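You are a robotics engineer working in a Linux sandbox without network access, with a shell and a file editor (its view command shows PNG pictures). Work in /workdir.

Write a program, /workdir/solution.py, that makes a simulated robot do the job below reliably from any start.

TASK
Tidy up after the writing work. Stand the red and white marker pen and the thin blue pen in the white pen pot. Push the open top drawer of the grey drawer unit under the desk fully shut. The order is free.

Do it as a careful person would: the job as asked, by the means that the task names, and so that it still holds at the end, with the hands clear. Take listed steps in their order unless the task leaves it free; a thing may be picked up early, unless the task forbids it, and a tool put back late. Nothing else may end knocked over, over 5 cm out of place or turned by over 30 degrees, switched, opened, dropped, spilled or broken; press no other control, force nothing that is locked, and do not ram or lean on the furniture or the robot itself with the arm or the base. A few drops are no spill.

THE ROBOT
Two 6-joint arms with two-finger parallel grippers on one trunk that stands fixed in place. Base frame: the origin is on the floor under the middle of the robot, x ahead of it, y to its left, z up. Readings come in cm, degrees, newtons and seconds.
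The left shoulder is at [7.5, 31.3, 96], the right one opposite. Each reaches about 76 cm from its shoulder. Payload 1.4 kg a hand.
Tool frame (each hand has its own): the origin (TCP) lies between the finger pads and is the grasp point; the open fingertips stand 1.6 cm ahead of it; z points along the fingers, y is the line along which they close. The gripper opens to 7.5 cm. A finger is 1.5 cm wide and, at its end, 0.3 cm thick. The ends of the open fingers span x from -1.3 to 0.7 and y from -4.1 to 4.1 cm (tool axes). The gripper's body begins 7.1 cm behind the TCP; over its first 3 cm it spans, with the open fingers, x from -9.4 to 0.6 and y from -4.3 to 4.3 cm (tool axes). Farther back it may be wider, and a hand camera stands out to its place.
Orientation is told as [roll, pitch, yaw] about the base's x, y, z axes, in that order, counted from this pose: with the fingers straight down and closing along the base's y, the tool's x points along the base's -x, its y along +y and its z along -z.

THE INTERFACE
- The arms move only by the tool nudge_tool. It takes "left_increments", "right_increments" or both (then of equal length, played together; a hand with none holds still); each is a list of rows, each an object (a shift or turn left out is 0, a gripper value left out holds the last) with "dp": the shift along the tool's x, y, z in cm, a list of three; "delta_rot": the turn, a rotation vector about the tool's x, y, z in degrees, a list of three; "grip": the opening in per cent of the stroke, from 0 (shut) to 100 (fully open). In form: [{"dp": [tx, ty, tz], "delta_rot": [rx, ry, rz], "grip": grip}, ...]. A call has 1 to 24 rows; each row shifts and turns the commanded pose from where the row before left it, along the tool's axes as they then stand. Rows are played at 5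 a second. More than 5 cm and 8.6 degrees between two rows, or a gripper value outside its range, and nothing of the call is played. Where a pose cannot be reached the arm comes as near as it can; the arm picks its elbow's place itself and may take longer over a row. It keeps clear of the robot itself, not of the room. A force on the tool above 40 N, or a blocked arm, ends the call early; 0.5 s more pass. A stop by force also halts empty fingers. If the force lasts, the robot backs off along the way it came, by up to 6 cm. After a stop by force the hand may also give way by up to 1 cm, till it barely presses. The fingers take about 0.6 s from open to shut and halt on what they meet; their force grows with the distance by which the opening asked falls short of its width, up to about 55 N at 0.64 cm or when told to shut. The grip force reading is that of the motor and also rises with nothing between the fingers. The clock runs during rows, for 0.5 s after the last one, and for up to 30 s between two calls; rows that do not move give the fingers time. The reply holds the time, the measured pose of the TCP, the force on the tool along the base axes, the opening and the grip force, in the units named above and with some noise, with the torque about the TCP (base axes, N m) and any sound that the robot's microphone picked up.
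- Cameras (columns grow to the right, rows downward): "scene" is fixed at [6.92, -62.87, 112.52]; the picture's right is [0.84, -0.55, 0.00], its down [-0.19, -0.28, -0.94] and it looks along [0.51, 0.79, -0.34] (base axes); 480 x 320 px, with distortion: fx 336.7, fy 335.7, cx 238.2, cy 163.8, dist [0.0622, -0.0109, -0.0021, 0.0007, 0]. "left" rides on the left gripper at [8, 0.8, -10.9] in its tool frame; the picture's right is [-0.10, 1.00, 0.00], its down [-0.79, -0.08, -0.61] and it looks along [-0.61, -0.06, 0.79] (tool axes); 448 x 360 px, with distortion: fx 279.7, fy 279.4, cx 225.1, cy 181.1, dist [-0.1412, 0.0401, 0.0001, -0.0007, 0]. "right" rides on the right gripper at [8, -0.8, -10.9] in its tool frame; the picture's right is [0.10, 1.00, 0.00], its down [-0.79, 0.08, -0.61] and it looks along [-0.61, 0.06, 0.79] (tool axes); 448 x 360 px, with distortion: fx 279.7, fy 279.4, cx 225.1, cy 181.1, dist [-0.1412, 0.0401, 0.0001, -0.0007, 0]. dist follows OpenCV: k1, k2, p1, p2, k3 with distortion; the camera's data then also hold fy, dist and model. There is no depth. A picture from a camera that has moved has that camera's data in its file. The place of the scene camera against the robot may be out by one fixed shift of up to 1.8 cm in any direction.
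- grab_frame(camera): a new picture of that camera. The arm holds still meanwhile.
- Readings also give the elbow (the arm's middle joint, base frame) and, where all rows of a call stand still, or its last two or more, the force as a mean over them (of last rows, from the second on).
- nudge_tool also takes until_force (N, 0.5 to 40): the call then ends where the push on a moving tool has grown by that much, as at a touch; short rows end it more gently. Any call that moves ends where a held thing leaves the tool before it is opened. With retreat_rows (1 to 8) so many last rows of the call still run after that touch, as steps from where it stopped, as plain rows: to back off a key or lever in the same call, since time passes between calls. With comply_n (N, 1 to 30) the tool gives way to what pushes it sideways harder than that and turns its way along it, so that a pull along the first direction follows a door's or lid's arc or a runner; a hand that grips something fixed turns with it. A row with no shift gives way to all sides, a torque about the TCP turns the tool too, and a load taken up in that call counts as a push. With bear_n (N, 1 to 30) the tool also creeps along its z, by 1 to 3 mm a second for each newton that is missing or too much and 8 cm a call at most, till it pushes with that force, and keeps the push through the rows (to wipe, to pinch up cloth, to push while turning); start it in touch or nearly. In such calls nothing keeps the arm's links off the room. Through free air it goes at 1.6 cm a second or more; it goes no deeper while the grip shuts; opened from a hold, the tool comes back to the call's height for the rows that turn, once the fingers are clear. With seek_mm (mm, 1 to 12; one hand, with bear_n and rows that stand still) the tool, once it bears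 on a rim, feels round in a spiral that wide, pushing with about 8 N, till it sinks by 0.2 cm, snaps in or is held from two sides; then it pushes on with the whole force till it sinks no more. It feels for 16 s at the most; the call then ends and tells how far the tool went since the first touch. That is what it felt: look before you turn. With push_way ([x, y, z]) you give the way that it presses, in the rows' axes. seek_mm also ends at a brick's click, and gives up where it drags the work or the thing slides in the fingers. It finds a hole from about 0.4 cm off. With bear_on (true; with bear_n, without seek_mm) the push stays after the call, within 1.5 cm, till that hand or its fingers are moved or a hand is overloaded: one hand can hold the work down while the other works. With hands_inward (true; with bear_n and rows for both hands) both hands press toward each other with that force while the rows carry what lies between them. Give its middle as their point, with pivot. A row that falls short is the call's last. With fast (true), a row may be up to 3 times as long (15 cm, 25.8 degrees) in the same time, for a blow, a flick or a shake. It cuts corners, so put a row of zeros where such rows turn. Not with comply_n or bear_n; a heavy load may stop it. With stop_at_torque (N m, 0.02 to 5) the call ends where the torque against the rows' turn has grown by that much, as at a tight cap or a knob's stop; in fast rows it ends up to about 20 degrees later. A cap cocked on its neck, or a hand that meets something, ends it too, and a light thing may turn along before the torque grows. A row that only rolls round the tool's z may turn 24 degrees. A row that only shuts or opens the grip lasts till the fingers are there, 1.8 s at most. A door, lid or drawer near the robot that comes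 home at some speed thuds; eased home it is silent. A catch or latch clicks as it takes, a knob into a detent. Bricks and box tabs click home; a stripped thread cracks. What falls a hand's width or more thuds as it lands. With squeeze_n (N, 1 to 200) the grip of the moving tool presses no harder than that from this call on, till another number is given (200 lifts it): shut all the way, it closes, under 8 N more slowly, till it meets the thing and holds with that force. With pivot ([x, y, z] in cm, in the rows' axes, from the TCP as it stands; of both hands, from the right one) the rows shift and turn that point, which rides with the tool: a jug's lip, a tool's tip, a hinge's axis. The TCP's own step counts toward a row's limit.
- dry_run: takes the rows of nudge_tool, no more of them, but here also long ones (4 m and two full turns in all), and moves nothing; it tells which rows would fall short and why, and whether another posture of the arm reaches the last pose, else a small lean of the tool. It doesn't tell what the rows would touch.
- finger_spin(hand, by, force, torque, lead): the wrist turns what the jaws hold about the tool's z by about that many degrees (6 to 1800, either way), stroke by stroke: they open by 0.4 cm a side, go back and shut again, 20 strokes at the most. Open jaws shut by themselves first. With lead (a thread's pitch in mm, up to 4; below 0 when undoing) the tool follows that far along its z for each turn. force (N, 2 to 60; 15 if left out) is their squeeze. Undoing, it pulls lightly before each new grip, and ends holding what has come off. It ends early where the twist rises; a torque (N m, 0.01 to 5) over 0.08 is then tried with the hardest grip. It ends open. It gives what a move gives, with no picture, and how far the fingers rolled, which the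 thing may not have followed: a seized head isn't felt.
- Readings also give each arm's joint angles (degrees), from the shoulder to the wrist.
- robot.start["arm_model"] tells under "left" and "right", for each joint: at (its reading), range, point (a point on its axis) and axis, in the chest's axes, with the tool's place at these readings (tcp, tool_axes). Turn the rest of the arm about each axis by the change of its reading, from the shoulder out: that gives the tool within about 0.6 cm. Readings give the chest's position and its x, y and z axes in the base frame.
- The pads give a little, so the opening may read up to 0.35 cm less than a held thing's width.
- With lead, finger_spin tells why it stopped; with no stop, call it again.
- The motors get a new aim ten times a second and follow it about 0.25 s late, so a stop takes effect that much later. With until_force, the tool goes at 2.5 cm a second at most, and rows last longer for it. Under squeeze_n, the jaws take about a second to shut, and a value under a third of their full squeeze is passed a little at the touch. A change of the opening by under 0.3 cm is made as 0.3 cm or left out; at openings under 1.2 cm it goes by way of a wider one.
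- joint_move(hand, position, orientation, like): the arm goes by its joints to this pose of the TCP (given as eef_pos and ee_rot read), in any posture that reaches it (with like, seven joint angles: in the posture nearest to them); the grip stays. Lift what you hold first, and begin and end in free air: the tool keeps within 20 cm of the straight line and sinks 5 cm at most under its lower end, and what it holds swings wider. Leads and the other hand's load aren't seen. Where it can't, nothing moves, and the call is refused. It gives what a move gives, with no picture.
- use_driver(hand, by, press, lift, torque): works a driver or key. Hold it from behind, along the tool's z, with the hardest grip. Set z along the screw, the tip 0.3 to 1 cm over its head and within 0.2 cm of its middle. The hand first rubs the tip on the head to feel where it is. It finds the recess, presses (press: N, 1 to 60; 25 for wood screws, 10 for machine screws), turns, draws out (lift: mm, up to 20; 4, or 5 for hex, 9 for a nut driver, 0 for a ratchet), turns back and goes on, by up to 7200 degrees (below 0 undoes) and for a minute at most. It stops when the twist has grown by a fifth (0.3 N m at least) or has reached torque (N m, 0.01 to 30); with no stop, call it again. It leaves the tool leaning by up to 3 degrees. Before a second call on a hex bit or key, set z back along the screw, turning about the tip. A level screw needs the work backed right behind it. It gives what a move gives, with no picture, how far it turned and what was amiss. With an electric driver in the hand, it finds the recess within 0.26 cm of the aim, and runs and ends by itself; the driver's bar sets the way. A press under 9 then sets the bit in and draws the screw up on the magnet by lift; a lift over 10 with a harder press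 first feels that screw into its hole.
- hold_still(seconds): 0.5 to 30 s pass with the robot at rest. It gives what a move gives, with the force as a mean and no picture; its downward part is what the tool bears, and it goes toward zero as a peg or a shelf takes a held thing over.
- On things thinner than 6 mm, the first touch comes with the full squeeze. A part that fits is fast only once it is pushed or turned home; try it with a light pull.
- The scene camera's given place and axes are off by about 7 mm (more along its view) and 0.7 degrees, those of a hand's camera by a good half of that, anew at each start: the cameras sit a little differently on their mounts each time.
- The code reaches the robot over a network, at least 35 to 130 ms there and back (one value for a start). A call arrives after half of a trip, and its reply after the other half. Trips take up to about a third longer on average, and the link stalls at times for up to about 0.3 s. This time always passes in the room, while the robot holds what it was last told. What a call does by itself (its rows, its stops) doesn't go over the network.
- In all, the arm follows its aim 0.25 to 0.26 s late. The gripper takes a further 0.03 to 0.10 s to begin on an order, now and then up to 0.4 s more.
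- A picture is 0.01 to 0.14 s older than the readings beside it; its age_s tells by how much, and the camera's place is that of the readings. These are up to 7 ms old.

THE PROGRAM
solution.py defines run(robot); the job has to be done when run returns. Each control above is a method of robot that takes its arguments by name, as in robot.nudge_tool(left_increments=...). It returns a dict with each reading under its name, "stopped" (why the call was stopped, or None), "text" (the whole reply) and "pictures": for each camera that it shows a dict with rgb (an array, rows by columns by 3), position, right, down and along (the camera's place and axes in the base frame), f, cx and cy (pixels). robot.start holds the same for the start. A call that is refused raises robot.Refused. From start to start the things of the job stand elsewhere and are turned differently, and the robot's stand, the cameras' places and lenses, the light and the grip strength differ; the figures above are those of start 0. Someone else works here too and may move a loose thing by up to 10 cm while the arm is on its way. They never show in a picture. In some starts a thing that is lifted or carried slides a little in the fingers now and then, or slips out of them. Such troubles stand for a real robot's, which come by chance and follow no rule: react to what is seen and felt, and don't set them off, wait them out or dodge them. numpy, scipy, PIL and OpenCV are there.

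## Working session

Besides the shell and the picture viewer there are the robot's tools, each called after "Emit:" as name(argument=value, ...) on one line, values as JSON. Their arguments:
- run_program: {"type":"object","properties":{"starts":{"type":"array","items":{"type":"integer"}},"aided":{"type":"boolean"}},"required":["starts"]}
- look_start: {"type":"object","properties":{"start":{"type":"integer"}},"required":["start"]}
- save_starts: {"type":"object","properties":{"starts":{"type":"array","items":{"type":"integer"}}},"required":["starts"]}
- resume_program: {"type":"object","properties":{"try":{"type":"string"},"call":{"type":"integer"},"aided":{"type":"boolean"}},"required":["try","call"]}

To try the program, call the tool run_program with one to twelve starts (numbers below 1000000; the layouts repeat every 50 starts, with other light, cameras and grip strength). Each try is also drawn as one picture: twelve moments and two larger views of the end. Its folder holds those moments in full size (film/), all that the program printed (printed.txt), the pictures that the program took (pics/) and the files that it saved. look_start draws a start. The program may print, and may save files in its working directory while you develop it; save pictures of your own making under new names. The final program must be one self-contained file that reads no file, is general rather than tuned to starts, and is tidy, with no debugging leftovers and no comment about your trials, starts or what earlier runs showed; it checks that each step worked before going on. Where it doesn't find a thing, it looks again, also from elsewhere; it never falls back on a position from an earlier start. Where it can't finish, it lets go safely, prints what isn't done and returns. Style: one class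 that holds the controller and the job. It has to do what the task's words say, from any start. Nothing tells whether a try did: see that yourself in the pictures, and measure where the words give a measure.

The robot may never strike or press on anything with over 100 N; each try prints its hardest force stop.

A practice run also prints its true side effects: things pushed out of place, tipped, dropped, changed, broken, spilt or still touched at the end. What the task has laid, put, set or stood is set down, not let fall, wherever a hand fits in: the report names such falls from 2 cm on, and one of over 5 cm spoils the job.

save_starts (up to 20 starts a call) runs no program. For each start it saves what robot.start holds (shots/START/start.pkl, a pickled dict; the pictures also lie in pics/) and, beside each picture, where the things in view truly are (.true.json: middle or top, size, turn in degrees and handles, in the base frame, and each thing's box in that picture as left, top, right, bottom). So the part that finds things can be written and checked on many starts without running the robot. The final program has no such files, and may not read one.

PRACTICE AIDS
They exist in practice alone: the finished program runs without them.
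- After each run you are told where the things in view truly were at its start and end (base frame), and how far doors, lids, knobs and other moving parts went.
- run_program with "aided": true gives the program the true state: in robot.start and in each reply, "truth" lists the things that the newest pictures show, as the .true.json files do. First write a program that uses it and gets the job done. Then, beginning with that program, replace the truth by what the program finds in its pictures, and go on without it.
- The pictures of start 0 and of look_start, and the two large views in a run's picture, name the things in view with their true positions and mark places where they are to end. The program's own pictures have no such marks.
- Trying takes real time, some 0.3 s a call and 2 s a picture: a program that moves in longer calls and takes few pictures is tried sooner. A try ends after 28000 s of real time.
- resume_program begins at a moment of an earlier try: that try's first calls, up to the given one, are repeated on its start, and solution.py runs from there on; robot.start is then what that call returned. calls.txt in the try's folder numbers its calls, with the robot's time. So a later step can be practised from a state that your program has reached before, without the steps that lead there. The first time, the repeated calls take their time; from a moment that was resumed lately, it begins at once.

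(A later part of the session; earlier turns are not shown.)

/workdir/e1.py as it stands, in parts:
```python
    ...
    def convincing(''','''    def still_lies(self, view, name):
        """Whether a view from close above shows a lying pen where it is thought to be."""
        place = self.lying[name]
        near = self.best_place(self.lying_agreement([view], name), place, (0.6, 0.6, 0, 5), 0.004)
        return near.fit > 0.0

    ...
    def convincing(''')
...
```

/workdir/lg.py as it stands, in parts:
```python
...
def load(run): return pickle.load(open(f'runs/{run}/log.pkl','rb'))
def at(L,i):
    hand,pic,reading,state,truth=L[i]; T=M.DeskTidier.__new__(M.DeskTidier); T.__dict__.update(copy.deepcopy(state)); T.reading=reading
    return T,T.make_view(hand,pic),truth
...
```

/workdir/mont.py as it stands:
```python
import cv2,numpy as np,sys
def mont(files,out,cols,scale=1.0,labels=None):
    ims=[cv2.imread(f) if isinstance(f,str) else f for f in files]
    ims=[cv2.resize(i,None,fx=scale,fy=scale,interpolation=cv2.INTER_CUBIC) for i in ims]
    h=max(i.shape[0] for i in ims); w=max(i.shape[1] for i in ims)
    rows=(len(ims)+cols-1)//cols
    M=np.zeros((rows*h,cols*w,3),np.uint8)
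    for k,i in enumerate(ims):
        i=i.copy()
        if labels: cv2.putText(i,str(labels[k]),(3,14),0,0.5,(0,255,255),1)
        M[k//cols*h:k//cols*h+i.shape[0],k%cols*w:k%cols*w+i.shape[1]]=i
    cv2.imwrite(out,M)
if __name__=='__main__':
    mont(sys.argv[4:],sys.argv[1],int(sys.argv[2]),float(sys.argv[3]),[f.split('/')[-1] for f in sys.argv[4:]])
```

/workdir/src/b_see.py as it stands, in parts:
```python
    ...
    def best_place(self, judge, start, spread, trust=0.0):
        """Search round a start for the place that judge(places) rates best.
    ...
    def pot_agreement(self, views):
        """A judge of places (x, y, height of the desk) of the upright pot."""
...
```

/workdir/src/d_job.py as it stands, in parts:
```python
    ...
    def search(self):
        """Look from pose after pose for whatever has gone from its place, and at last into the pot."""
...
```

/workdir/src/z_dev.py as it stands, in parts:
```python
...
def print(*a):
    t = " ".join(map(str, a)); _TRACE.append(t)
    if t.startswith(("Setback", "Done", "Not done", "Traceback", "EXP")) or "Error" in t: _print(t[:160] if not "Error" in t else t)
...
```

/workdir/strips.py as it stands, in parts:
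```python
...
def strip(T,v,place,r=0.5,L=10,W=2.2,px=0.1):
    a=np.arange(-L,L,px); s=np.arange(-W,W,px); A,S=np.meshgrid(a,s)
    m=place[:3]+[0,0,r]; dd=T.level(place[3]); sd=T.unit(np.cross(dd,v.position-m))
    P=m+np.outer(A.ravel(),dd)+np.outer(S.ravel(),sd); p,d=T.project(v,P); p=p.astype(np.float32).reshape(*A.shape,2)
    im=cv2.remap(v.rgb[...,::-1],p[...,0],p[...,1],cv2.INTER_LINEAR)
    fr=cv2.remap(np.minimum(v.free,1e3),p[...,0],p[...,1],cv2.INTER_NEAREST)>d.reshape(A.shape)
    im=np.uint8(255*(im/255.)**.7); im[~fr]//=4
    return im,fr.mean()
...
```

```bash
cd /workdir; for s in 0 1 2 3 4 29; do echo == $s; grep -B1 "still_lies" runs/011_start$s/trace.txt | grep -v "^--" | paste - - | cut -c1-200; done
```

```text
== 0
       {place=[50.1 31.5 75.7 24.2] fit=0.71 worst=0.59 seen=0.73}	   still_lies: True [50.4 31.5 75.7 24.5] TRUE [50.8, 30.8, 76.9] 23.0
       {place=[ 67.1  -8.7  75.7 339.9] fit=0.81 worst=0.65 seen=1.00}	   still_lies: True [ 66.8  -8.5  75.7 342.2] TRUE [66.1, -9.1, 76.5] -17.0
       {place=[ 65.2 -11.9  75.7  86.4] fit=0.97 worst=0.70 seen=1.00}	   still_lies: True [ 65.1 -11.2  75.7  86.1] TRUE [64.8, -12.2, 76.5] 85.0
       {place=[ 64.8 -16.4  75.7  86.8] fit=0.93 worst=0.72 seen=1.00}	   still_lies: True [ 64.6 -16.1  75.7  88.4] TRUE [64.0, -16.8, 76.5] 87.0
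       {place=[ 62.9 -15.4  75.7  87. ] fit=0.84 worst=0.66 seen=1.00}	   still_lies: True [ 62.8 -15.1  75.7  87.4] TRUE [62.3, -15.7, 76.4] 86.0
== 1
       {place=[ 47.   12.7  76.1 273. ] fit=0.69 worst=0.61 seen=0.73}	   still_lies: True [ 46.9  12.5  76.1 271.2] TRUE [45.7, 13.1, 76.9] -86.0
       {place=[ 56.2 -18.1  76.1  23.6] fit=0.52 worst=0.48 seen=1.00}	   still_lies: True [ 56.2 -18.1  76.1  24.4] TRUE [55.1, -17.5, 76.5] 25.0
== 2
       {place=[ 60.1  10.5  75.5 262.5] fit=0.10 worst=0.24 seen=0.27}	   still_lies: True [ 59.9  11.4  75.5 263.1] TRUE [62.6, 16.7, 76.9] -95.0
       {place=[ 54.5  29.8  75.5 267.9] fit=0.62 worst=0.36 seen=0.27}	   still_lies: True [ 54.4  29.9  75.5 268.9] TRUE [54.9, 29.6, 76.9] -90.0
       {place=[ 63.  -14.5  75.5 260.7] fit=0.51 worst=0.54 seen=0.70}	   still_lies: True [ 62.9 -14.6  75.5 259.5] TRUE [63.2, -14.1, 76.5] -98.0
== 3
       {place=[52.3 27.8 75.5 29.9] fit=0.71 worst=0.59 seen=0.73}	   still_lies: True [52.6 27.7 75.5 29. ] TRUE [53.8, 25.5, 76.9] 26.0
       {place=[ 55.7 -14.9  75.5 276. ] fit=0.51 worst=0.57 seen=0.70}	   still_lies: True [ 55.7 -15.2  75.5 275.9] TRUE [54.4, -17.0, 76.5] -88.0
== 4
       {place=[53.8 29.8 76.  72.4] fit=-0.01 worst=0.13 seen=0.73}	   still_lies: False [53.8 30.6 76.  71.6] TRUE [48.7, 33.1, 76.9] 77.0
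       {place=[49.1 32.5 76.  76. ] fit=0.56 worst=0.37 seen=0.36}	   still_lies: True [49.  32.6 76.  76.1] TRUE [48.7, 33.1, 76.9] 77.0
       {place=[ 61.7 -11.6  76.  207.6] fit=0.72 worst=0.64 seen=1.00}	   still_lies: True [ 61.6 -12.1  76.  207.4] TRUE [62.3, -11.0, 76.5] -151.0
       {place=[ 55.8 -17.5  76.  253.2] fit=0.43 worst=0.46 seen=0.50}	   still_lies: True [ 55.9 -17.6  76.  256.2] TRUE [56.3, -17.1, 76.5] -104.0
== 29
       {place=[ 55.1   1.1  75.9 267.7] fit=0.10 worst=0.15 seen=0.27}	   still_lies: True [ 56.4   2.2  75.9 272.9] TRUE [51.0, -1.1, 76.9] -85.0
       {place=[ 49.9  -2.1  75.9 273.5] fit=0.81 worst=0.63 seen=0.73}	   still_lies: True [ 49.9  -1.9  75.9 274.5] TRUE [51.0, -1.1, 76.9] -85.0
       {place=[ 48.8 -17.9  75.9  48.1] fit=0.68 worst=0.65 seen=1.00}	   still_lies: True [ 49.3 -18.4  75.9  44.2] TRUE [50.6, -17.1, 76.5] 48.0
```

```bash
cd /workdir; grep -n "send \|look #\|still_lies\|track_pot: None" runs/011_start0/trace.txt | cut -c1-260 | awk '/look #/{l=$3; next} {print l, $0}'; cat zo.py
```

```text
 8:   send left 76 rows {'until_force': 15} -> stopped in row 19 (left hand): the force on the tool passed its limit  tcp [56.5 14.7 51.8] off [0. 0. 0.] F [0.0, -0.8, 0.7] gap 0.0 gf 0.1 joints [-23.5 108.3  74.9 -63.8   6.   97. ]
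 9:   send left 12 rows {'until_force': 15} -> stopped in row 3 (left hand): the force on the tool changed by as much tcp [56.6 14.7 51.9] off [0. 0. 0.] F [0.0, 0.0, -0.4] gap 0.0 gf 0.1 joints [-23.4 108.9  74.2 -64.5   6.   97.2]
 10:   send left 12 rows {'until_force': 20} -> stopped in row 4 (left hand): the force on the tool changed by as much tcp [56.6 14.7 51.8] off [0. 0. 0.] F [-1.2, -0.1, -1.0] gap 0.0 gf 0.0 joints [-23.5 109.1  73.9 -64.4   6.1  97.4]
#15 24:   still_lies: True [50.4 31.5 75.7 24.5] TRUE [50.8, 30.8, 76.9] 23.0
#22 58:   still_lies: True [ 66.8  -8.5  75.7 342.2] TRUE [66.1, -9.1, 76.5] -17.0
#22 65:   send right 45 rows {} -> stopped in row 6 (right hand): the held thing left the tool; the comma tcp [ 57.7 -11.4  93.5] off [0. 0. 0.] F [-1.9, -0.8, -0.8] gap 0.0 gf 28.7 joints [ 34.7  56.9  47.6  54.4 -44.  -56.2]
#30 85:   still_lies: True [ 65.1 -11.2  75.7  86.1] TRUE [64.8, -12.2, 76.5] 85.0
#30 92:   send right 36 rows {} -> stopped in row 6 (right hand): the held thing left the tool; the comma tcp [ 64.1 -16.4  89. ] off [0. 0. 0.] F [-8.0, 1.1, -0.4] gap 0.0 gf 42.3 joints [ 1.9 64.6 38.3 52.4 28.1 77.4]
#38 112:   still_lies: True [ 64.6 -16.1  75.7  88.4] TRUE [64.0, -16.8, 76.5] 87.0
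#38 118:   send right 36 rows {} -> stopped in row 10 (right hand): the held thing left the tool; the comm tcp [ 61.8 -14.6  93.3] off [0. 0. 0.] F [-0.1, 1.2, -0.6] gap 0.0 gf 0.1 joints [ 3.6 61.4 34.6 60.4 29.7 69.1]
#48 145:   still_lies: True [ 62.8 -15.1  75.7  87.4] TRUE [62.3, -15.7, 76.4] 86.0
#50 161:   track_pot: None TRUE [59.6, 2.6, 80.9] -84.0
from lg import *
def crop(T,v,c,size=11,out=330,gamma=1.0):
    p,d=T.project(v,np.array(c)); r=size/d*v.focal; s=out/(2*r)
    A=np.array([[s,0,out/2-s*p[0]],[0,s,out/2-s*p[1]]])
    return lambda im: cv2.warpAffine(im,A,(out,out),flags=cv2.INTER_LINEAR)
def maps(v):
    c=v.colours; return np.uint8(255*np.clip(np.stack([3*c[...,4]+.2*c[...,0],.2*c[...,0],2*c[...,3]+.2*c[...,0]],-1),0,1))
if __name__=='__main__':
    L=load(sys.argv[1]); A=[];B=[]; idx=list(map(int,sys.argv[2:]))
    for i in idx:
        T,v,tr=at(L,i); c=T.pot+[0,0,8]
        if T.held: p,R=T.pose(T.held.hand); c=p+R@(T.held.tip-5*T.held.way)
        f=crop(T,v,c,9); A.append(f(np.uint8(255*(v.rgb[...,::-1]/255.)**.7))); B.append(f(maps(v)))
    mont(A+B,'v/z.png',len(idx),1,idx*2)
```

```bash
cd /workdir; python3 lg.py 011_start0 22 30 38 48 49 50; sed -n 1,14p runs/011_start0/trace.txt | cut -c1-330
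```

```text
   calibrate: 1111 [ 0.8  1.  -1.1  1.6  0.3 -1.4] [ 1.4  0.6 -1.1 -0.8 -1.8 -4.7]
   find_drawer: {place=[31.2 -0.7 57. ] fit=0.82 worst=0.39 seen=1.00}
   find_lying: marker 12 {place=[50.3 31.6 75.7 23.4] fit=1.10 worst=0.76 seen=1.00}
   find_lying: blue pen 12 {place=[ 66.7  -8.6  75.7 344.2] fit=0.80 worst=0.72 seen=1.00}
   survey: pot [59.5  3.  75.7] TRUE [59.6, 2.6, 80.9] -84.0 edge 44.19999999999993 drawer [31.2 -0.7 57. ] marker [50.3 31.6 75.7 23.4] TRUE [50.8, 30.8, 76.9] 23.0 blue pen [ 66.7  -8.6  75.7 344.2] TRUE [66.1, -9.1, 76.5] -17.0
[44] >> shut_drawer ()
   settle: trim [-0.2  0.6 -0.4 -0.1 -0.3  0.4] tcp [27.1 13.9 54.1] off [ 0.2 -0.1  0. ] F [-0.1, 0.8, 2.1] gap 0.0 gf 42.0
   send left 76 rows {'until_force': 15} -> stopped in row 19 (left hand): the force on the tool passed its limit  tcp [56.5 14.7 51.8] off [0. 0. 0.] F [0.0, -0.8, 0.7] gap 0.0 gf 0.1 joints [-23.5 108.3  74.9 -63.8   6.   97. ]
   send left 12 rows {'until_force': 15} -> stopped in row 3 (left hand): the force on the tool changed by as much tcp [56.6 14.7 51.9] off [0. 0. 0.] F [0.0, 0.0, -0.4] gap 0.0 gf 0.1 joints [-23.4 108.9  74.2 -64.5   6.   97.2]
   send left 12 rows {'until_force': 20} -> stopped in row 4 (left hand): the force on the tool changed by as much tcp [56.6 14.7 51.8] off [0. 0. 0.] F [-1.2, -0.1, -1.0] gap 0.0 gf 0.0 joints [-23.5 109.1  73.9 -64.4   6.1  97.4]
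   anchor: left set() tcp [38.3 14.7 53.5] off [-0.   0.1 -0. ] F [0.1, 0.2, 0.6] gap 0.0 gf 0.0
   look #12 left
   find_drawer: None
[102] >> pick_up (marker)
```

View /workdir/v/l.png

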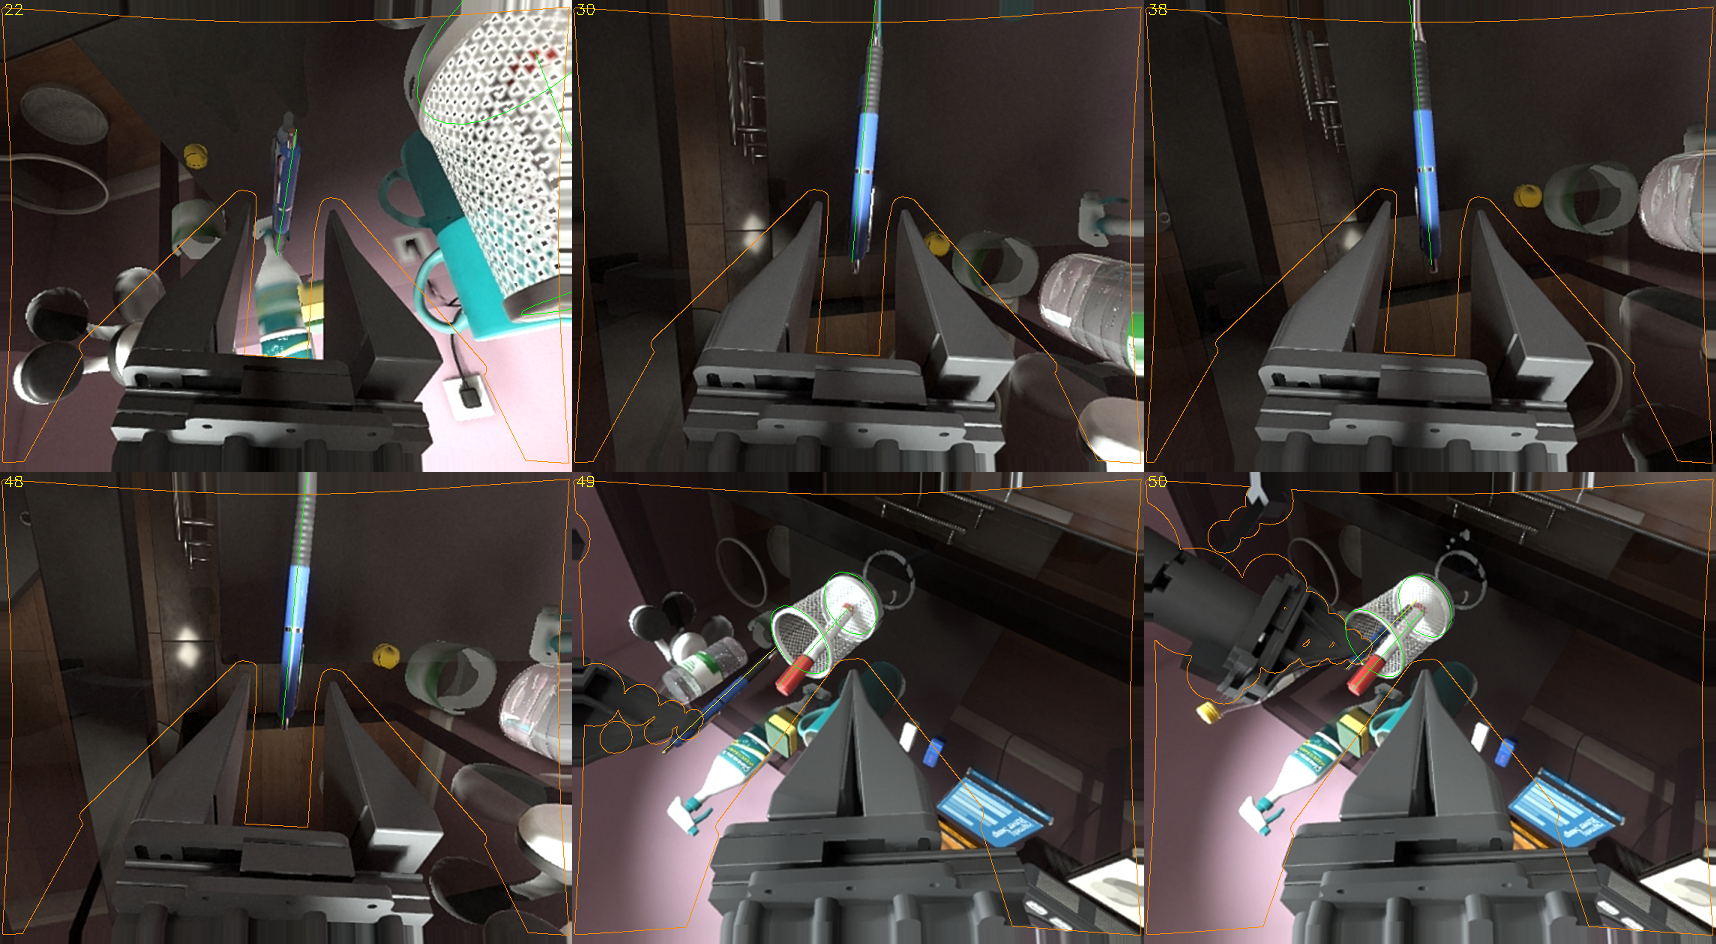

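```bash
cd /workdir; cat > grips.py <<'EOF'
import sys,re,glob
for f in sorted(sum([glob.glob(f'runs/{p}*/trace.txt') for p in sys.argv[2:]],[])):
    L=open(f).read().split('\n'); cur=None
    for i,l in enumerate(L):
        m=re.search(r'>> pick_up \((.*)\)',l)
        if m: cur=m.group(1); g=None
        if 'plan_grip' in l: g=l.split('plan_grip: ')[1]
        if 'touch_down' in l: td=l.split()[1]
        if cur==sys.argv[1] and 'set_fingers' in l and g and ('set_fingers' not in L[i+1] or float(re.search(r'gf (\S+)',l).group(1))>10):
            rest=[]
            for k in L[i+1:]:
                if '>> pick_up' in k or '>> inspect' in k: break
                if 'Setback' in k: rest.append(k[9:50])
                if '>> lay_down' in k: rest.append('relay')
                if 'measure_held' in k: rest.append(k.split('middle')[0].split(':')[1])
            print(f.split('/')[1],g,'td',td,l[l.index('gap'):],rest); g=None
EOF
python3 grips.py "blue pen" 009 011; python3 grips.py marker 009 011; cat > z1.py <<'EOF'
from lg import *
L=load('011_start0'); A=[]
for i in (22,30,38,48):
    T,v,tr=at(L,i); im=v.rgb[...,::-1]; im=np.uint8(255*(im/255.)**.6); c=im[60:420,310:470]; A.append(cv2.resize(c,None,fx=2.5,fy=2.5,interpolation=cv2.INTER_CUBIC))
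cv2.imwrite('v/z.png',np.hstack(A))
EOF
python3 z1.py
```

```text
009_start32 (right,[ 1.  1. 10. 12.  0.],1.52) td -0.13 gap 0.82 gf 41.4 [' True dtip [0.1 0.  0.3] swing -0 ']
011_start0 (right,[-1. -1. 25. 12.  0.],2.14) td 0.48 gap 1.03 gf 21.7 ['the blue pen has left the fingers.']
011_start0 (right,[ -1.   1.  30. -12.   0.],1.91) td 0.33 gap 1.18 gf 21.6 ['the blue pen has left the fingers.']
011_start0 (right,[ -1.   1.  30.  -8. -10.],2.19) td 0.30 gap 1.18 gf 22.1 ['the blue pen has left the fingers.']
011_start0 (right,[ -1.   1.  20. -12.   0.],1.48) td 0.32 gap 0.87 gf 34.9 [' True dtip [0.1 0.  0.3] swing -0 ', 'the blue pen did not go down into the pot']
011_start1 (right,[-1. -1. 25.  0.  0.],0.16) td -0.20 gap 1.1 gf 26.4 [' True dtip [ 0.4  0.  -0. ] swing -1 ']
011_start2 (right,[ 1.  1. 20. -8.  0.],0.74) td 0.12 gap 0.78 gf 41.2 [' True dtip [ 0.2  0.  -0.1] swing 0 ']
011_start29 (right,[-1. -1. 25.  0.  0.],0.16) td -0.44 gap 1.05 gf 27.3 [' True dtip [-0.3  0.  -0.3] swing -1 ']
011_start3 (right,[ 1.  1. 20. -4.  0.],0.20) td 0.07 gap 0.82 gf 34.3 [' True dtip [-0.   0.  -0.2] swing 1 ', 'the blue pen did not go down into the pot']
011_start4 (right,[ 1. -1. 25.  0.  0.],0.16) td -0.31 gap 0.79 gf 38.5 ['relay']
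011_start4 (right,[1. 1. 0. 0. 0.],0.01) td -0.37 gap 0.82 gf 42.6 [' True dtip [-0.1  0.  -0.6] swing 1 ']
009_start32 (left,[ -1.    1.  -10.   -5.4   0. ],0.16) td -0.15 gap 0.0 gf 43.6 ['the fingers missed the marker.']
009_start32 (left,[ 1.   1.  10.   5.4  0. ],0.50) td -0.18 gap 1.95 gf 22.0 [' True dtip [0.2 0.  0.1] swing -1 ']
011_start0 (left,[  1.   1. -10.   0.   0.],0.00) td -0.12 gap 1.94 gf 21.9 [' True dtip [-0.3  0.   0.3] swing -0 ']
011_start1 (left,[  1.   1. -10.   0.   0.],0.00) td -0.03 gap 1.94 gf 21.2 [' True dtip [0.1 0.  0.2] swing 0 ']
011_start2 (left,[-1.   1.   0.  10.8  0. ],0.75) td 0.52 gap 1.59 gf 21.6 [' True dtip [-5.2  0.   0.1] swing 2 ', 'relay']
011_start2 (left,[ -1.   1. -10.   0.   0.],0.01) td 0.20 gap 1.62 gf 20.5 [' True dtip [-0.   0.   0.1] swing -1 ']
011_start29 (left,[-1.  1. 30.  0.  0.],0.65) td -0.21 gap 0.0 gf 40.7 ['the fingers missed the marker.']
011_start29 (right,[ 1.  1. 20.  0.  0.],0.04) td -0.54 gap 1.94 gf 24.8 [' True dtip [ 0.4  0.  -1.1] swing 2 ']
011_start3 (left,[  1.   1. -10.   0.   0.],0.00) td -0.04 gap 1.94 gf 24.9 [' True dtip [-0.1  0.   0.4] swing -3 ']
011_start4 (left,[ -1.   1. -10.   0.   0.],0.00) td -0.06 gap 1.61 gf 23.1 [' True dtip [-0.   0.   0.8] swing -3 ']
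```

View /workdir/v/z.png

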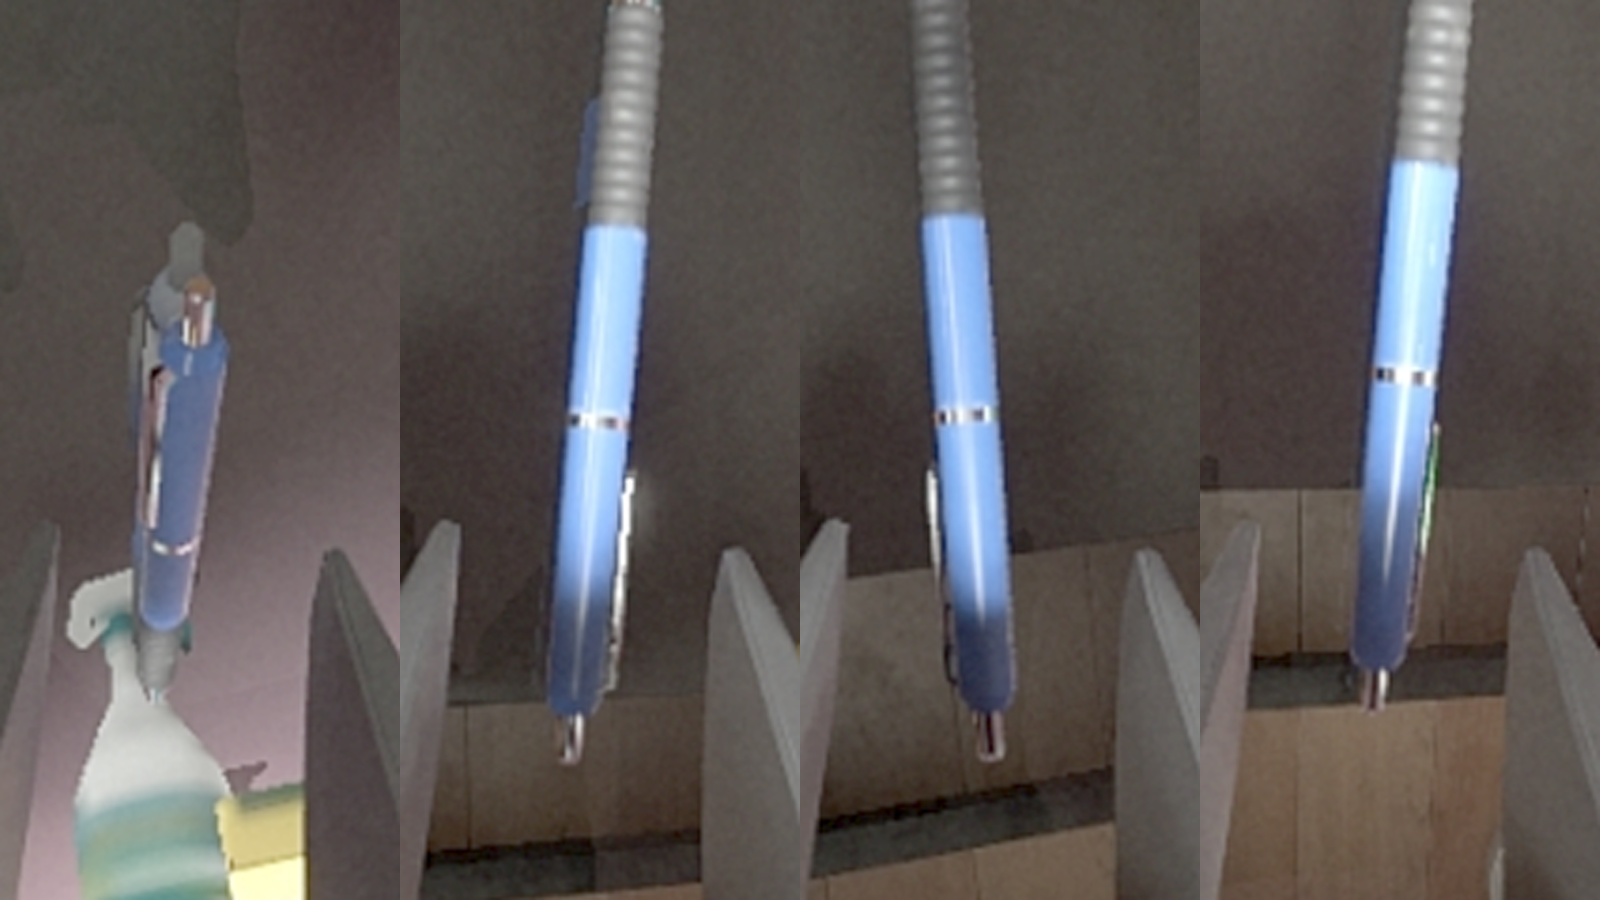

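```bash
cd /workdir; awk '$2>250 && $2<272' runs/011_start0/calls.txt; cat > solution.py <<'EOF'
import numpy as np
from scipy.spatial.transform import Rotation as R
def run(robot):
    r = robot.start
    def show(t): print(t, r["clock"], r["right_eef_pos"], r["right_finger_gap"], r["right_gripper_force"], (r["stopped"] or "")[:50])
    show("start")
    A = R.from_euler("xyz", r["right_ee_rot"], degrees=True).as_matrix() @ np.diag([-1., 1, -1])
    up = A.T @ np.array([0, 0, 1.])
    for k in range(3):
        r = robot.nudge_tool(right_increments=[{"dp": (up * 1.0).tolist()}]); show("up")
    for k in range(3):
        r = robot.hold_still(seconds=3); show("hold")
    for k in range(4):
        r = robot.nudge_tool(right_increments=[{"dp": (up * 1.5).tolist()}] * 2); show("up")
    for k in range(3):
        r = robot.hold_still(seconds=3); show("hold")
EOF
```

```text
114 251.2 s nudge_tool
115 252.0 s nudge_tool
116 252.1 s grab_frame
117 254.4 s nudge_tool
118 255.2 s nudge_tool
119 256.0 s nudge_tool
120 258.1 s nudge_tool
121 259.4 s nudge_tool
122 260.7 s nudge_tool
123 261.9 s nudge_tool
124 265.0 s nudge_tool
125 268.0 s nudge_tool
126 270.5 s nudge_tool
```

Emit:
resume_program(try="011_start0", call=123, aided=true)

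```text
start 0: the program ran to its end; ended at 291 s after 13 calls; force stops 1, the hardest at 40 N; side effects: none; picture: runs/012_start0/film.png
truly, at the start (base frame, cm): marker pen middle [50.8, 30.8, 76.9], turned 23.0 degrees; pen pot middle [59.6, 2.6, 80.9], turned -84.0 degrees; pen middle [66.1, -9.1, 76.5], turned -17.0 degrees; top drawer unit drawer middle [51.3, -1.0, 50.3], slid to 28.0 (shut 0.0, open 45.5); bench video light middle [36.0, -64.6, 99.7], turned -36.0 degrees; water bottle middle [81.0, -22.0, 86.6], turned -90.0 degrees; lid middle [81.0, -22.0, 97.0], turned -90.0 degrees
truly, at the end (base frame, cm): marker pen middle [61.3, 2.7, 83.0], turned 3.0 degrees; pen pot middle [59.6, 2.6, 80.9], turned -84.0 degrees; pen middle [65.7, -14.6, 76.4], turned 83.0 degrees; top drawer unit drawer middle [79.3, -1.0, 50.3], slid to -0.0 (shut 0.0, open 45.5); water bottle middle [81.0, -22.0, 86.6], turned -90.0 degrees; mug middle [78.0, 5.0, 80.7], turned -70.0 degrees; memory stick cap middle [73.9, 15.8, 76.5], turned -85.0 degrees; memory stick middle [76.2, 16.0, 76.5], turned -85.0 degrees; memory stick cap middle [73.9, 20.3, 76.5], turned -85.0 degrees; headphones middle [90.0, -39.0, 79.7], turned -90.0 degrees; memory stick middle [76.2, 20.5, 76.5], turned -85.0 degrees; sponge middle [99.0, -10.0, 77.6]
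truly, parts that move: top drawer unit drawer slides from 0 (shut) to 455 (open) mm: 280 at the start, -0 to 280 on the way, -0 at the end; middle drawer unit drawer slides from 0 (shut) to 455 (open) mm: 0 at the start, 0 to 0 on the way, 0 at the end; cd case lid turns from 0 (shut) to 175 (open) degrees: -0 at the start, -0 to -0 on the way, -0 at the end; cd case lid turns from 0 (shut) to 175 (open) degrees: -0 at the start, -0 to -0 on the way, -0 at the end; cd case lid turns from 0 (shut) to 175 (open) degrees: -0 at the start, -0 to -0 on the way, -0 at the end
start 261.9 [65.04, -17.05, 78.14] 1.18 21.3 
up 262.8 [64.82, -16.98, 78.14] 1.18 21.4 
up 263.6 [64.67, -17.22, 78.23] 1.18 21.6 
up 264.4 [64.38, -17.06, 78.31] 1.18 21.2 
hold 268.0 [64.34, -17.11, 78.32] 1.18 21.4 
hold 271.6 [64.35, -17.13, 78.34] 1.18 21.5 
hold 275.2 [64.37, -17.16, 78.38] 1.18 21.1 
up 276.2 [64.61, -17.12, 81.7] 1.18 21.2 
up 277.2 [64.55, -17.12, 83.89] 1.18 21.1 
up 279.0 [64.47, -17.18, 85.89] 0.0 0.0 stopped in row 2 (right hand): the held thing left
up 279.8 [64.24, -17.13, 86.16] 0.0 0.0 stopped in row 1 (right hand): the held thing left
hold 283.4 [64.12, -17.18, 85.67] 0.0 0.1 
hold 287.0 [64.12, -17.18, 85.66] 0.0 0.1 
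hold 290.6 [64.11, -17.17, 85.66] 0.0 0.0
```

```bash
cd /workdir; cat > solution.py <<'EOF'
import numpy as np, cv2
from scipy.spatial.transform import Rotation as R
def run(robot):
    r = robot.start; ims = []
    def show(t): print(t, r["clock"], r["right_eef_pos"], r["right_finger_gap"], r["right_gripper_force"], (r["stopped"] or "")[:50])
    def pic():
        g = robot.grab_frame(camera="right"); ims.append(g["pictures"]["right"]["rgb"][20:260, 170:290, ::-1])
        t = g["truth"]; t = t if isinstance(t, list) else t["things"]; print([x["centre"] for x in t if x["name"] == "pen"])
    show("start"); pic()
    A = R.from_euler("xyz", r["right_ee_rot"], degrees=True).as_matrix() @ np.diag([-1., 1, -1])
    up = A.T @ np.array([0, 0, 1.])
    r = robot.nudge_tool(right_increments=[{"dp": (up * 1.3).tolist()}] * 4); show("up"); pic()
    for k in range(4):
        r = robot.hold_still(seconds=2); show("hold"); pic()
    for k in range(4):
        r = robot.nudge_tool(right_increments=[{"dp": (up * 1.5).tolist()}] * 2); show("up"); pic()
    cv2.imwrite("strip.png", cv2.resize(np.uint8(255 * (np.hstack(ims) / 255.) ** .6), None, fx=1.5, fy=1.5))
EOF
```

```text
(no output)
```

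Emit:
resume_program(try="011_start0", call=123, aided=true)

```text
start 0: the program ran to its end; ended at 278 s after 19 calls; force stops 0; side effects: pen is still touched; picture: runs/013_start0/film.png
truly, at the start (base frame, cm): marker pen middle [50.8, 30.8, 76.9], turned 23.0 degrees; pen pot middle [59.6, 2.6, 80.9], turned -84.0 degrees; pen middle [66.1, -9.1, 76.5], turned -17.0 degrees; top drawer unit drawer middle [51.3, -1.0, 50.3], slid to 28.0 (shut 0.0, open 45.5); bench video light middle [36.0, -64.6, 99.7], turned -36.0 degrees; water bottle middle [81.0, -22.0, 86.6], turned -90.0 degrees; lid middle [81.0, -22.0, 97.0], turned -90.0 degrees
truly, at the end (base frame, cm): marker pen middle [61.3, 2.7, 83.0], turned 3.0 degrees; pen pot middle [59.6, 2.6, 80.9], turned -84.0 degrees; pen middle [64.5, -12.5, 85.2], turned 84.0 degrees; top drawer unit drawer middle [79.3, -1.0, 50.3], slid to -0.0 (shut 0.0, open 45.5); water bottle middle [81.0, -22.0, 86.6], turned -90.0 degrees; lid middle [81.0, -22.0, 97.0], turned -90.0 degrees; mug middle [78.0, 5.0, 80.7], turned -70.0 degrees; memory stick cap middle [73.9, 15.8, 76.5], turned -85.0 degrees; memory stick middle [76.2, 16.0, 76.5], turned -85.0 degrees; headphones middle [90.0, -39.0, 79.7], turned -90.0 degrees; memory stick middle [76.2, 20.5, 76.5], turned -85.0 degrees; sponge middle [99.0, -10.0, 77.6]; cd case middle [82.0, 32.0, 76.5], turned -91.0 degrees; cd case lid middle [82.7, 32.0, 76.9], turned to -0.0 degrees (shut 0.0, open 175.0)
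truly, parts that move: top drawer unit drawer slides from 0 (shut) to 455 (open) mm: 280 at the start, -0 to 280 on the way, -0 at the end; cd case lid turns from 0 (shut) to 175 (open) degrees: -0 at the start, -0 to -0 on the way, -0 at the end
start 261.9 [65.04, -17.05, 78.14] 1.18 21.3 
[[65.1, -12.1, 76.5]]
up 263.4 [64.19, -17.08, 79.97] 1.18 21.6 
[[64.7, -12.4, 79.1]]
hold 266.1 [64.43, -17.17, 80.4] 1.18 21.6 
[[64.3, -12.4, 78.5]]
hold 268.8 [64.43, -17.17, 80.41] 1.18 21.7 
[[64.3, -12.4, 78.5]]
hold 271.5 [64.43, -17.17, 80.42] 1.18 21.1 
[[64.3, -12.4, 78.5]]
hold 274.2 [64.38, -17.19, 80.59] 1.18 21.7 
[[64.2, -12.4, 78.7]]
up 275.3 [64.69, -17.22, 84.28] 1.18 21.4 
[[64.5, -12.4, 81.7]]
up 276.2 [64.51, -17.16, 84.18] 1.18 21.4 
[[64.8, -12.4, 82.4]]
up 277.2 [64.32, -17.13, 85.6] 1.18 21.8 
[[64.8, -12.4, 83.9]]
up 278.3 [64.56, -17.17, 88.33] 1.18 20.9 
[[64.5, -12.5, 85.1]]
```

View /workdir/runs/013_start0/strip.png

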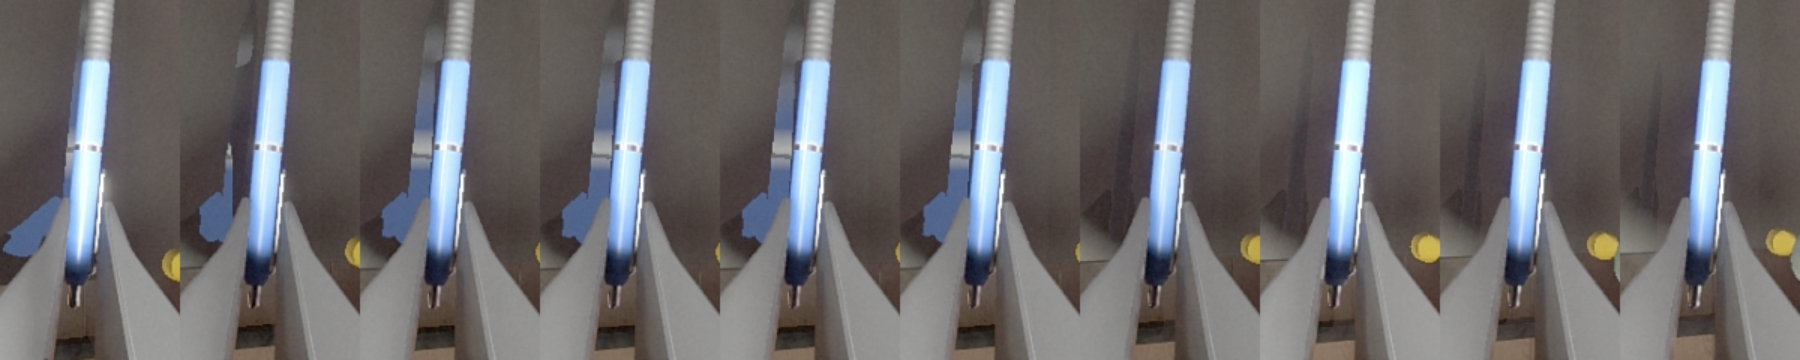

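```bash
cd /workdir; cat > solution.py <<'EOF'
import numpy as np
from scipy.spatial.transform import Rotation as R
def run(robot):
    r = robot.start
    def show(t): print(t, r["clock"], r["right_eef_pos"], r["right_finger_gap"], r["right_gripper_force"], (r["stopped"] or "")[:50])
    show("start")
    r = robot.nudge_tool(right_increments=[{"grip": 0}, {"grip": 0}], squeeze_n=200); show("hard")
    A = R.from_euler("xyz", r["right_ee_rot"], degrees=True).as_matrix() @ np.diag([-1., 1, -1])
    up = A.T @ np.array([0, 0, 1.]); back = A.T @ np.array([-1, 0, 0.])
    r = robot.nudge_tool(right_increments=[{"dp": (up * 1.2).tolist()}] * 8); show("up")
    for k in range(4):
        r = robot.nudge_tool(right_increments=[{"dp": (back * 2.0 + up).tolist()}] * 4); show("back")
        r = robot.nudge_tool(right_increments=[{"dp": (-back * 2.0 - up).tolist()}] * 4); show("out")
EOF
```

```text
(no output)
```

Emit:
resume_program(try="011_start0", call=123, aided=true)

```text
start 0: the program ran to its end; ended at 276 s after 10 calls; force stops 0; side effects: pen is still touched; picture: runs/014_start0/film.png
truly, at the start (base frame, cm): marker pen middle [50.8, 30.8, 76.9], turned 23.0 degrees; pen pot middle [59.6, 2.6, 80.9], turned -84.0 degrees; pen middle [66.1, -9.1, 76.5], turned -17.0 degrees; top drawer unit drawer middle [51.3, -1.0, 50.3], slid to 28.0 (shut 0.0, open 45.5); bench video light middle [36.0, -64.6, 99.7], turned -36.0 degrees; water bottle middle [81.0, -22.0, 86.6], turned -90.0 degrees; lid middle [81.0, -22.0, 97.0], turned -90.0 degrees
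truly, at the end (base frame, cm): marker pen middle [61.3, 2.7, 83.0], turned 3.0 degrees; pen pot middle [59.6, 2.6, 80.9], turned -84.0 degrees; pen middle [65.9, -12.2, 83.7], turned 84.0 degrees; top drawer unit drawer middle [79.3, -1.0, 50.3], slid to -0.0 (shut 0.0, open 45.5); water bottle middle [81.0, -22.0, 86.6], turned -90.0 degrees; lid middle [81.0, -22.0, 97.0], turned -90.0 degrees; mug middle [78.0, 5.0, 80.7], turned -70.0 degrees; memory stick cap middle [73.9, 15.8, 76.5], turned -85.0 degrees; memory stick middle [76.2, 16.0, 76.5], turned -85.0 degrees; headphones middle [90.0, -39.0, 79.7], turned -90.0 degrees; memory stick middle [76.2, 20.5, 76.5], turned -85.0 degrees; sponge middle [99.0, -10.0, 77.6]; cd case middle [82.0, 32.0, 76.5], turned -91.0 degrees; cd case lid middle [82.7, 32.0, 76.9], turned to -0.0 degrees (shut 0.0, open 175.0)
truly, parts that move: top drawer unit drawer slides from 0 (shut) to 455 (open) mm: 280 at the start, -0 to 280 on the way, -0 at the end; cd case lid turns from 0 (shut) to 175 (open) degrees: -0 at the start, -0 to -0 on the way, -0 at the end
start 261.9 [65.04, -17.05, 78.14] 1.18 21.3 
hard 262.9 [65.14, -17.06, 78.15] 1.14 55.1 
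up 264.8 [64.56, -17.12, 82.92] 1.14 54.5 
back 266.2 [56.99, -17.15, 87.8] 1.14 54.8 
out 267.7 [64.45, -17.22, 83.36] 1.14 54.9 
back 269.1 [56.89, -17.1, 87.5] 1.14 55.0 
out 270.5 [64.41, -17.03, 83.36] 1.14 54.6 
back 271.9 [57.02, -17.09, 87.58] 1.14 55.0 
out 273.3 [64.33, -17.06, 83.68] 1.14 55.0 
back 274.7 [56.68, -17.07, 87.01] 1.14 54.8 
out 276.1 [64.46, -17.0, 83.78] 1.14 55.1
```

```bash
cd /workdir; sed -n '/pick_up (blue pen)/,$p' runs/011_start3/trace.txt | cut -c1-200 | sed -n '12,45p'; grep -B12 -A8 "no clear way" runs/011_start29/trace.txt | cut -c1-250
cat > tp.py <<'EOF'
from lg import *
import glob,os
for run in sorted(sum([glob.glob(f'runs/{p}*/log.pkl') for p in sys.argv[1:]],[])):
    run=run.split('/')[1]; L=load(run); tr=open(f'runs/{run}/trace.txt').read().split('\n')
    for k,l in enumerate(tr):
        if l.strip().startswith('look #') and 'track_pot' in tr[k+1] and 'look #' not in tr[k-1]:
            i=int(l.split('#')[1].split()[0]); T,v,truth=at(L,i)
            if T.pot is None: continue
            f=T.best_place(T.pot_agreement([v]),T.pot,(0.8,0.8,0),trust=0.004)
            wrong=max(T.best_place(T.pot_agreement([v]),T.pot+d,(0.8,0.8,0),trust=0.004).fit for d in ((6,0,0),(-6,0,0),(0,6,0),(0,-6,0)))
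            print(run,i,f.place-T.pot,f'fit {f.fit:.2f} worst {f.worst:.2f} seen {f.seen:.2f} wrong {wrong:.2f}',T.convincing(f))
EOF
python3 tp.py 009 011
```

```text
   touch_down: 0.07 tcp [ 56.  -19.7  77.5] off [-0.   0.   0.4] F [-1.2, -0.3, 2.4] gap 3.81 gf 0.1
   set_fingers: tcp [ 56.1 -19.7  77.4] off [0.  0.1 0.3] F [-3.2, 0.0, 3.0] gap 2.01 gf 0.1
   set_fingers: tcp [ 56.1 -19.7  77.4] off [0.  0.1 0.3] F [-3.3, 0.7, 2.4] gap 0.82 gf 34.3
[181] >> stand_in_pot ()
   insertion cost 0.9 short 0.0 up [ 3.5  6.  56.6] joints [ 23.3  49.1  50.8  22.5  32.2 -18.7]
   settle: trim [ 0.2  1.1 -0.9 -0.1  0.5 -0.4] tcp [61.6  2.2 99.4] off [ 0.1  0.1 -0.2] F [-5.7, -1.9, -0.4] gap 0.8 gf 34.7
   look #23 left
   track_pot: [61.9  3.1 75.5] TRUE [61.7, 0.6, 80.9] 103.0
       {place=[-0.1 -0.   1.2] fit=0.71 worst=0.71 seen=1.00}
       {place=[-0.  -0.1  1.8] fit=0.71 worst=0.71 seen=1.00}
   measure_held: True dtip [-0.   0.  -0.2] swing 1 middle [61.9  2.9 94.8] up [ 4.1  7.  56.4] TRUE [61.6, 0.0, 94.5] 58.0
   settle: trim [ 0.1 -1.1  0.7 -0.8 -0.3  0.4] tcp [61.3  2.2 98. ] off [-0.1 -0.  -0.2] F [3.5, 1.2, -1.3] gap 0.8 gf 34.7
   touch_down: 0.69 tcp [61.3  2.  88.3] off [0.1 0.2 0.5] F [4.6, 2.2, -2.9] gap 0.8 gf 34.3
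   look #24 left
   track_pot: None TRUE [61.7, 0.6, 80.9] 103.0
Setback: the blue pen did not go down into the pot.
[214] >> search ()
   look #25 left
   look #26 left
   look #27 left
   look #28 left
   look #29 left
   find_lying: marker 5 None
[237] >> inspect_pot ()
   look #30 left
   track_pot: [61.6  3.1 75.5] TRUE [61.7, 0.6, 80.9] 103.0
   find_lying: marker 1 None
   find_standing: marker {place=[-0.2  0.3  2.7  0.3  1. ] fit=0.73 worst=0.74 seen=1.00} TRUE [63.3, 0.8, 83.0] -8.0
[242] >> stand_in_pot ()
   insertion cost 2.2 short 0.0 up [-0. -0. 57.] joints [ 44.6  56.   41.5  31.  -58.8  34.2]
   settle: trim [-0.2  0.6 -0.3  0.4 -0.4  0.8] tcp [58.4  3.5 99.6] off [-0.1 -0.   0.2] F [-5.6, -5.6, -1.6] gap 0.8 gf 34.0
   look #31 left
   track_pot: [62.2  3.7 75.5] TRUE [61.7, 0.6, 80.9] 103.0
       {place=[ 0.7 -0.2 -2.9] fit=0.67 worst=0.67 seen=1.00}
   calibrate: 817 [-1.6  0.2 -0.   0.7  1.5 -1.2] [-1.5  0.8  0.4  3.5 -0.  -0.2]
   find_drawer: {place=[25.3 -6.7 56.3] fit=0.81 worst=0.47 seen=1.00}
   find_lying: marker 12 {place=[ 56.5   2.4  75.9 273.2] fit=1.09 worst=0.74 seen=1.00}
   find_lying: blue pen 12 {place=[ 49.3 -18.   75.9  45.5] fit=0.90 worst=0.72 seen=1.00}
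   survey: pot [44.9  7.3 75.9] TRUE [45.5, 8.2, 80.9] 40.0 edge 38.19999999999995 drawer [25.3 -6.7 56.3] marker [ 56.5   2.4  75.9 273.2] TRUE [57.4, 3.6, 76.9] -86.0 blue pen [ 49.3 -18.   75.9  45.5] TRUE [50.6, -17.1, 76.5] 48.0
[43] >> shut_drawer ()
Setback: the right arm finds no clear way.
[43] >> shut_drawer ()
   settle: trim [ 0.1  1.4 -1.3 -3.1 -1.   0.1] tcp [ 20.9 -19.3  53.3] off [-0.2 -0.3  0.2] F [-1.7, -2.1, 13.7] gap 0.0 gf 38.9
   send right 65 rows {'until_force': 15} -> stopped in row 10 (right hand): the force on the tool changed by as mu tcp [ 50.1 -19.8  52. ] off [0. 0. 0.] F [-0.3, 0.6, -0.6] gap 0.0 gf 39.0 joints [ 27.7 110.8  84.7 -78.5 -27.2 -86.9]
   send right 11 rows {'until_force': 15} -> stopped in row 4 (right hand): the force on the tool changed by as muc tcp [ 50.1 -19.8  52. ] off [0. 0. 0.] F [0.0, 1.5, -3.4] gap 0.0 gf 39.3 joints [ 27.5 110.5  85.1 -78.5 -26.5 -87.4]
   send right 11 rows {'until_force': 20} -> stopped in row 5 (right hand): the force on the tool changed by as muc tcp [ 50.2 -19.9  51.8] off [0. 0. 0.] F [-1.1, -0.2, -0.5] gap 0.0 gf 38.9 joints [ 26.9 110.6  85.1 -78.1 -24.8 -87.7]
   anchor: right set() tcp [ 32.3 -19.4  52.7] off [-0.1 -0.1 -0. ] F [1.0, -0.2, -2.7] gap 0.0 gf 39.0
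   look #12 right
   find_drawer: None
009_start32 22 [ 0.06 -0.27  0.  ] fit 0.94 worst 0.71 seen 1.00 wrong 0.67 True
009_start32 23 [ 0.15 -0.52  0.  ] fit 0.93 worst 0.98 seen 0.67 wrong 0.70 True
009_start32 33 [0.12 0.88 0.  ] fit 0.93 worst 0.64 seen 1.00 wrong 0.66 True
009_start32 34 [-0.1   0.01  0.  ] fit 0.89 worst 0.53 seen 0.83 wrong 0.64 True
011_start0 16 [ 0.49 -0.4   0.  ] fit 0.97 worst 0.93 seen 1.00 wrong 0.69 True
011_start0 17 [-0.04 -0.38  0.  ] fit 0.93 worst 0.96 seen 0.83 wrong 0.66 True
011_start0 49 [0.21 0.39 0.  ] fit 0.96 worst 0.71 seen 1.00 wrong 0.68 True
011_start0 50 [-0.12  0.04  0.  ] fit 0.90 worst 0.19 seen 1.00 wrong 0.68 False
011_start0 56 [ 0.02 -0.12  0.  ] fit 0.94 worst 0.57 seen 1.00 wrong 0.65 True
011_start0 57 [-0.06  0.77  0.  ] fit 0.93 worst 0.62 seen 1.00 wrong 0.68 True
011_start0 58 [-0.08  0.01  0.  ] fit 0.88 worst 0.59 seen 1.00 wrong 0.69 True
011_start1 16 [ 0.02 -0.34  0.  ] fit 0.91 worst 0.88 seen 1.00 wrong 0.61 True
011_start1 17 [ 0.1  -0.11  0.  ] fit 0.83 worst 0.97 seen 0.67 wrong 0.63 True
011_start1 23 [ 0.41 -0.25  0.  ] fit 0.92 worst 0.66 seen 1.00 wrong 0.60 True
011_start1 24 [-0.08  0.05  0.  ] fit 0.92 worst 0.54 seen 1.00 wrong 0.60 True
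011_start2 16 [-0.1  -0.14  0.  ] fit 0.98 worst 0.95 seen 1.00 wrong 0.71 True
011_start2 22 [0.02 0.16 0.  ] fit 0.98 worst 0.96 seen 1.00 wrong 0.67 True
011_start2 23 [ 0.22 -0.09  0.  ] fit 0.92 worst 0.77 seen 0.83 wrong 0.75 True
011_start2 29 [0.09 0.2  0.  ] fit 0.95 worst 0.81 seen 1.00 wrong 0.63 True
011_start2 30 [-0.09  0.17  0.  ] fit 0.93 worst 0.65 seen 0.83 wrong 0.65 True
011_start29 24 [-0.44  0.6   0.  ] fit 0.98 worst 0.96 seen 1.00 wrong 0.63 True
011_start29 25 [-0.07 -0.03  0.  ] fit 0.92 worst 0.91 seen 0.83 wrong 0.65 True
011_start29 31 [-0.01  0.08  0.  ] fit 0.95 worst 0.71 seen 1.00 wrong 0.63 True
011_start29 32 [ 0.11 -0.03  0.  ] fit 0.92 worst 0.35 seen 1.00 wrong 0.62 True
011_start3 16 [ 0.35 -0.32  0.  ] fit 0.94 worst 0.71 seen 1.00 wrong 0.64 True
011_start3 17 [ 0.   -0.21  0.  ] fit 0.89 worst 0.96 seen 0.67 wrong 0.68 True
011_start3 23 [0.03 0.1  0.  ] fit 0.94 worst 0.61 seen 1.00 wrong 0.66 True
011_start3 24 [0.   0.17 0.  ] fit 0.88 worst 0.04 seen 1.00 wrong 0.65 False
011_start3 30 [-0.17 -0.16  0.  ] fit 0.93 worst 0.57 seen 1.00 wrong 0.60 True
011_start3 31 [0.51 0.59 0.  ] fit 0.92 worst 0.62 seen 1.00 wrong 0.69 True
011_start3 32 [0.3  0.03 0.  ] fit 0.92 worst 0.64 seen 0.83 wrong 0.68 True
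011_start4 21 [ 0.14 -0.29  0.  ] fit 0.96 worst 0.84 seen 1.00 wrong 0.66 True
011_start4 22 [-0.13 -0.45  0.  ] fit 0.86 worst 0.84 seen 0.67 wrong 0.67 True
011_start4 31 [ 0.09 -0.08  0.  ] fit 0.95 worst 0.80 seen 1.00 wrong 0.66 True
011_start4 32 [-0.22 -0.13  0.  ] fit 0.94 worst 0.93 seen 0.67 wrong 0.69 True
```

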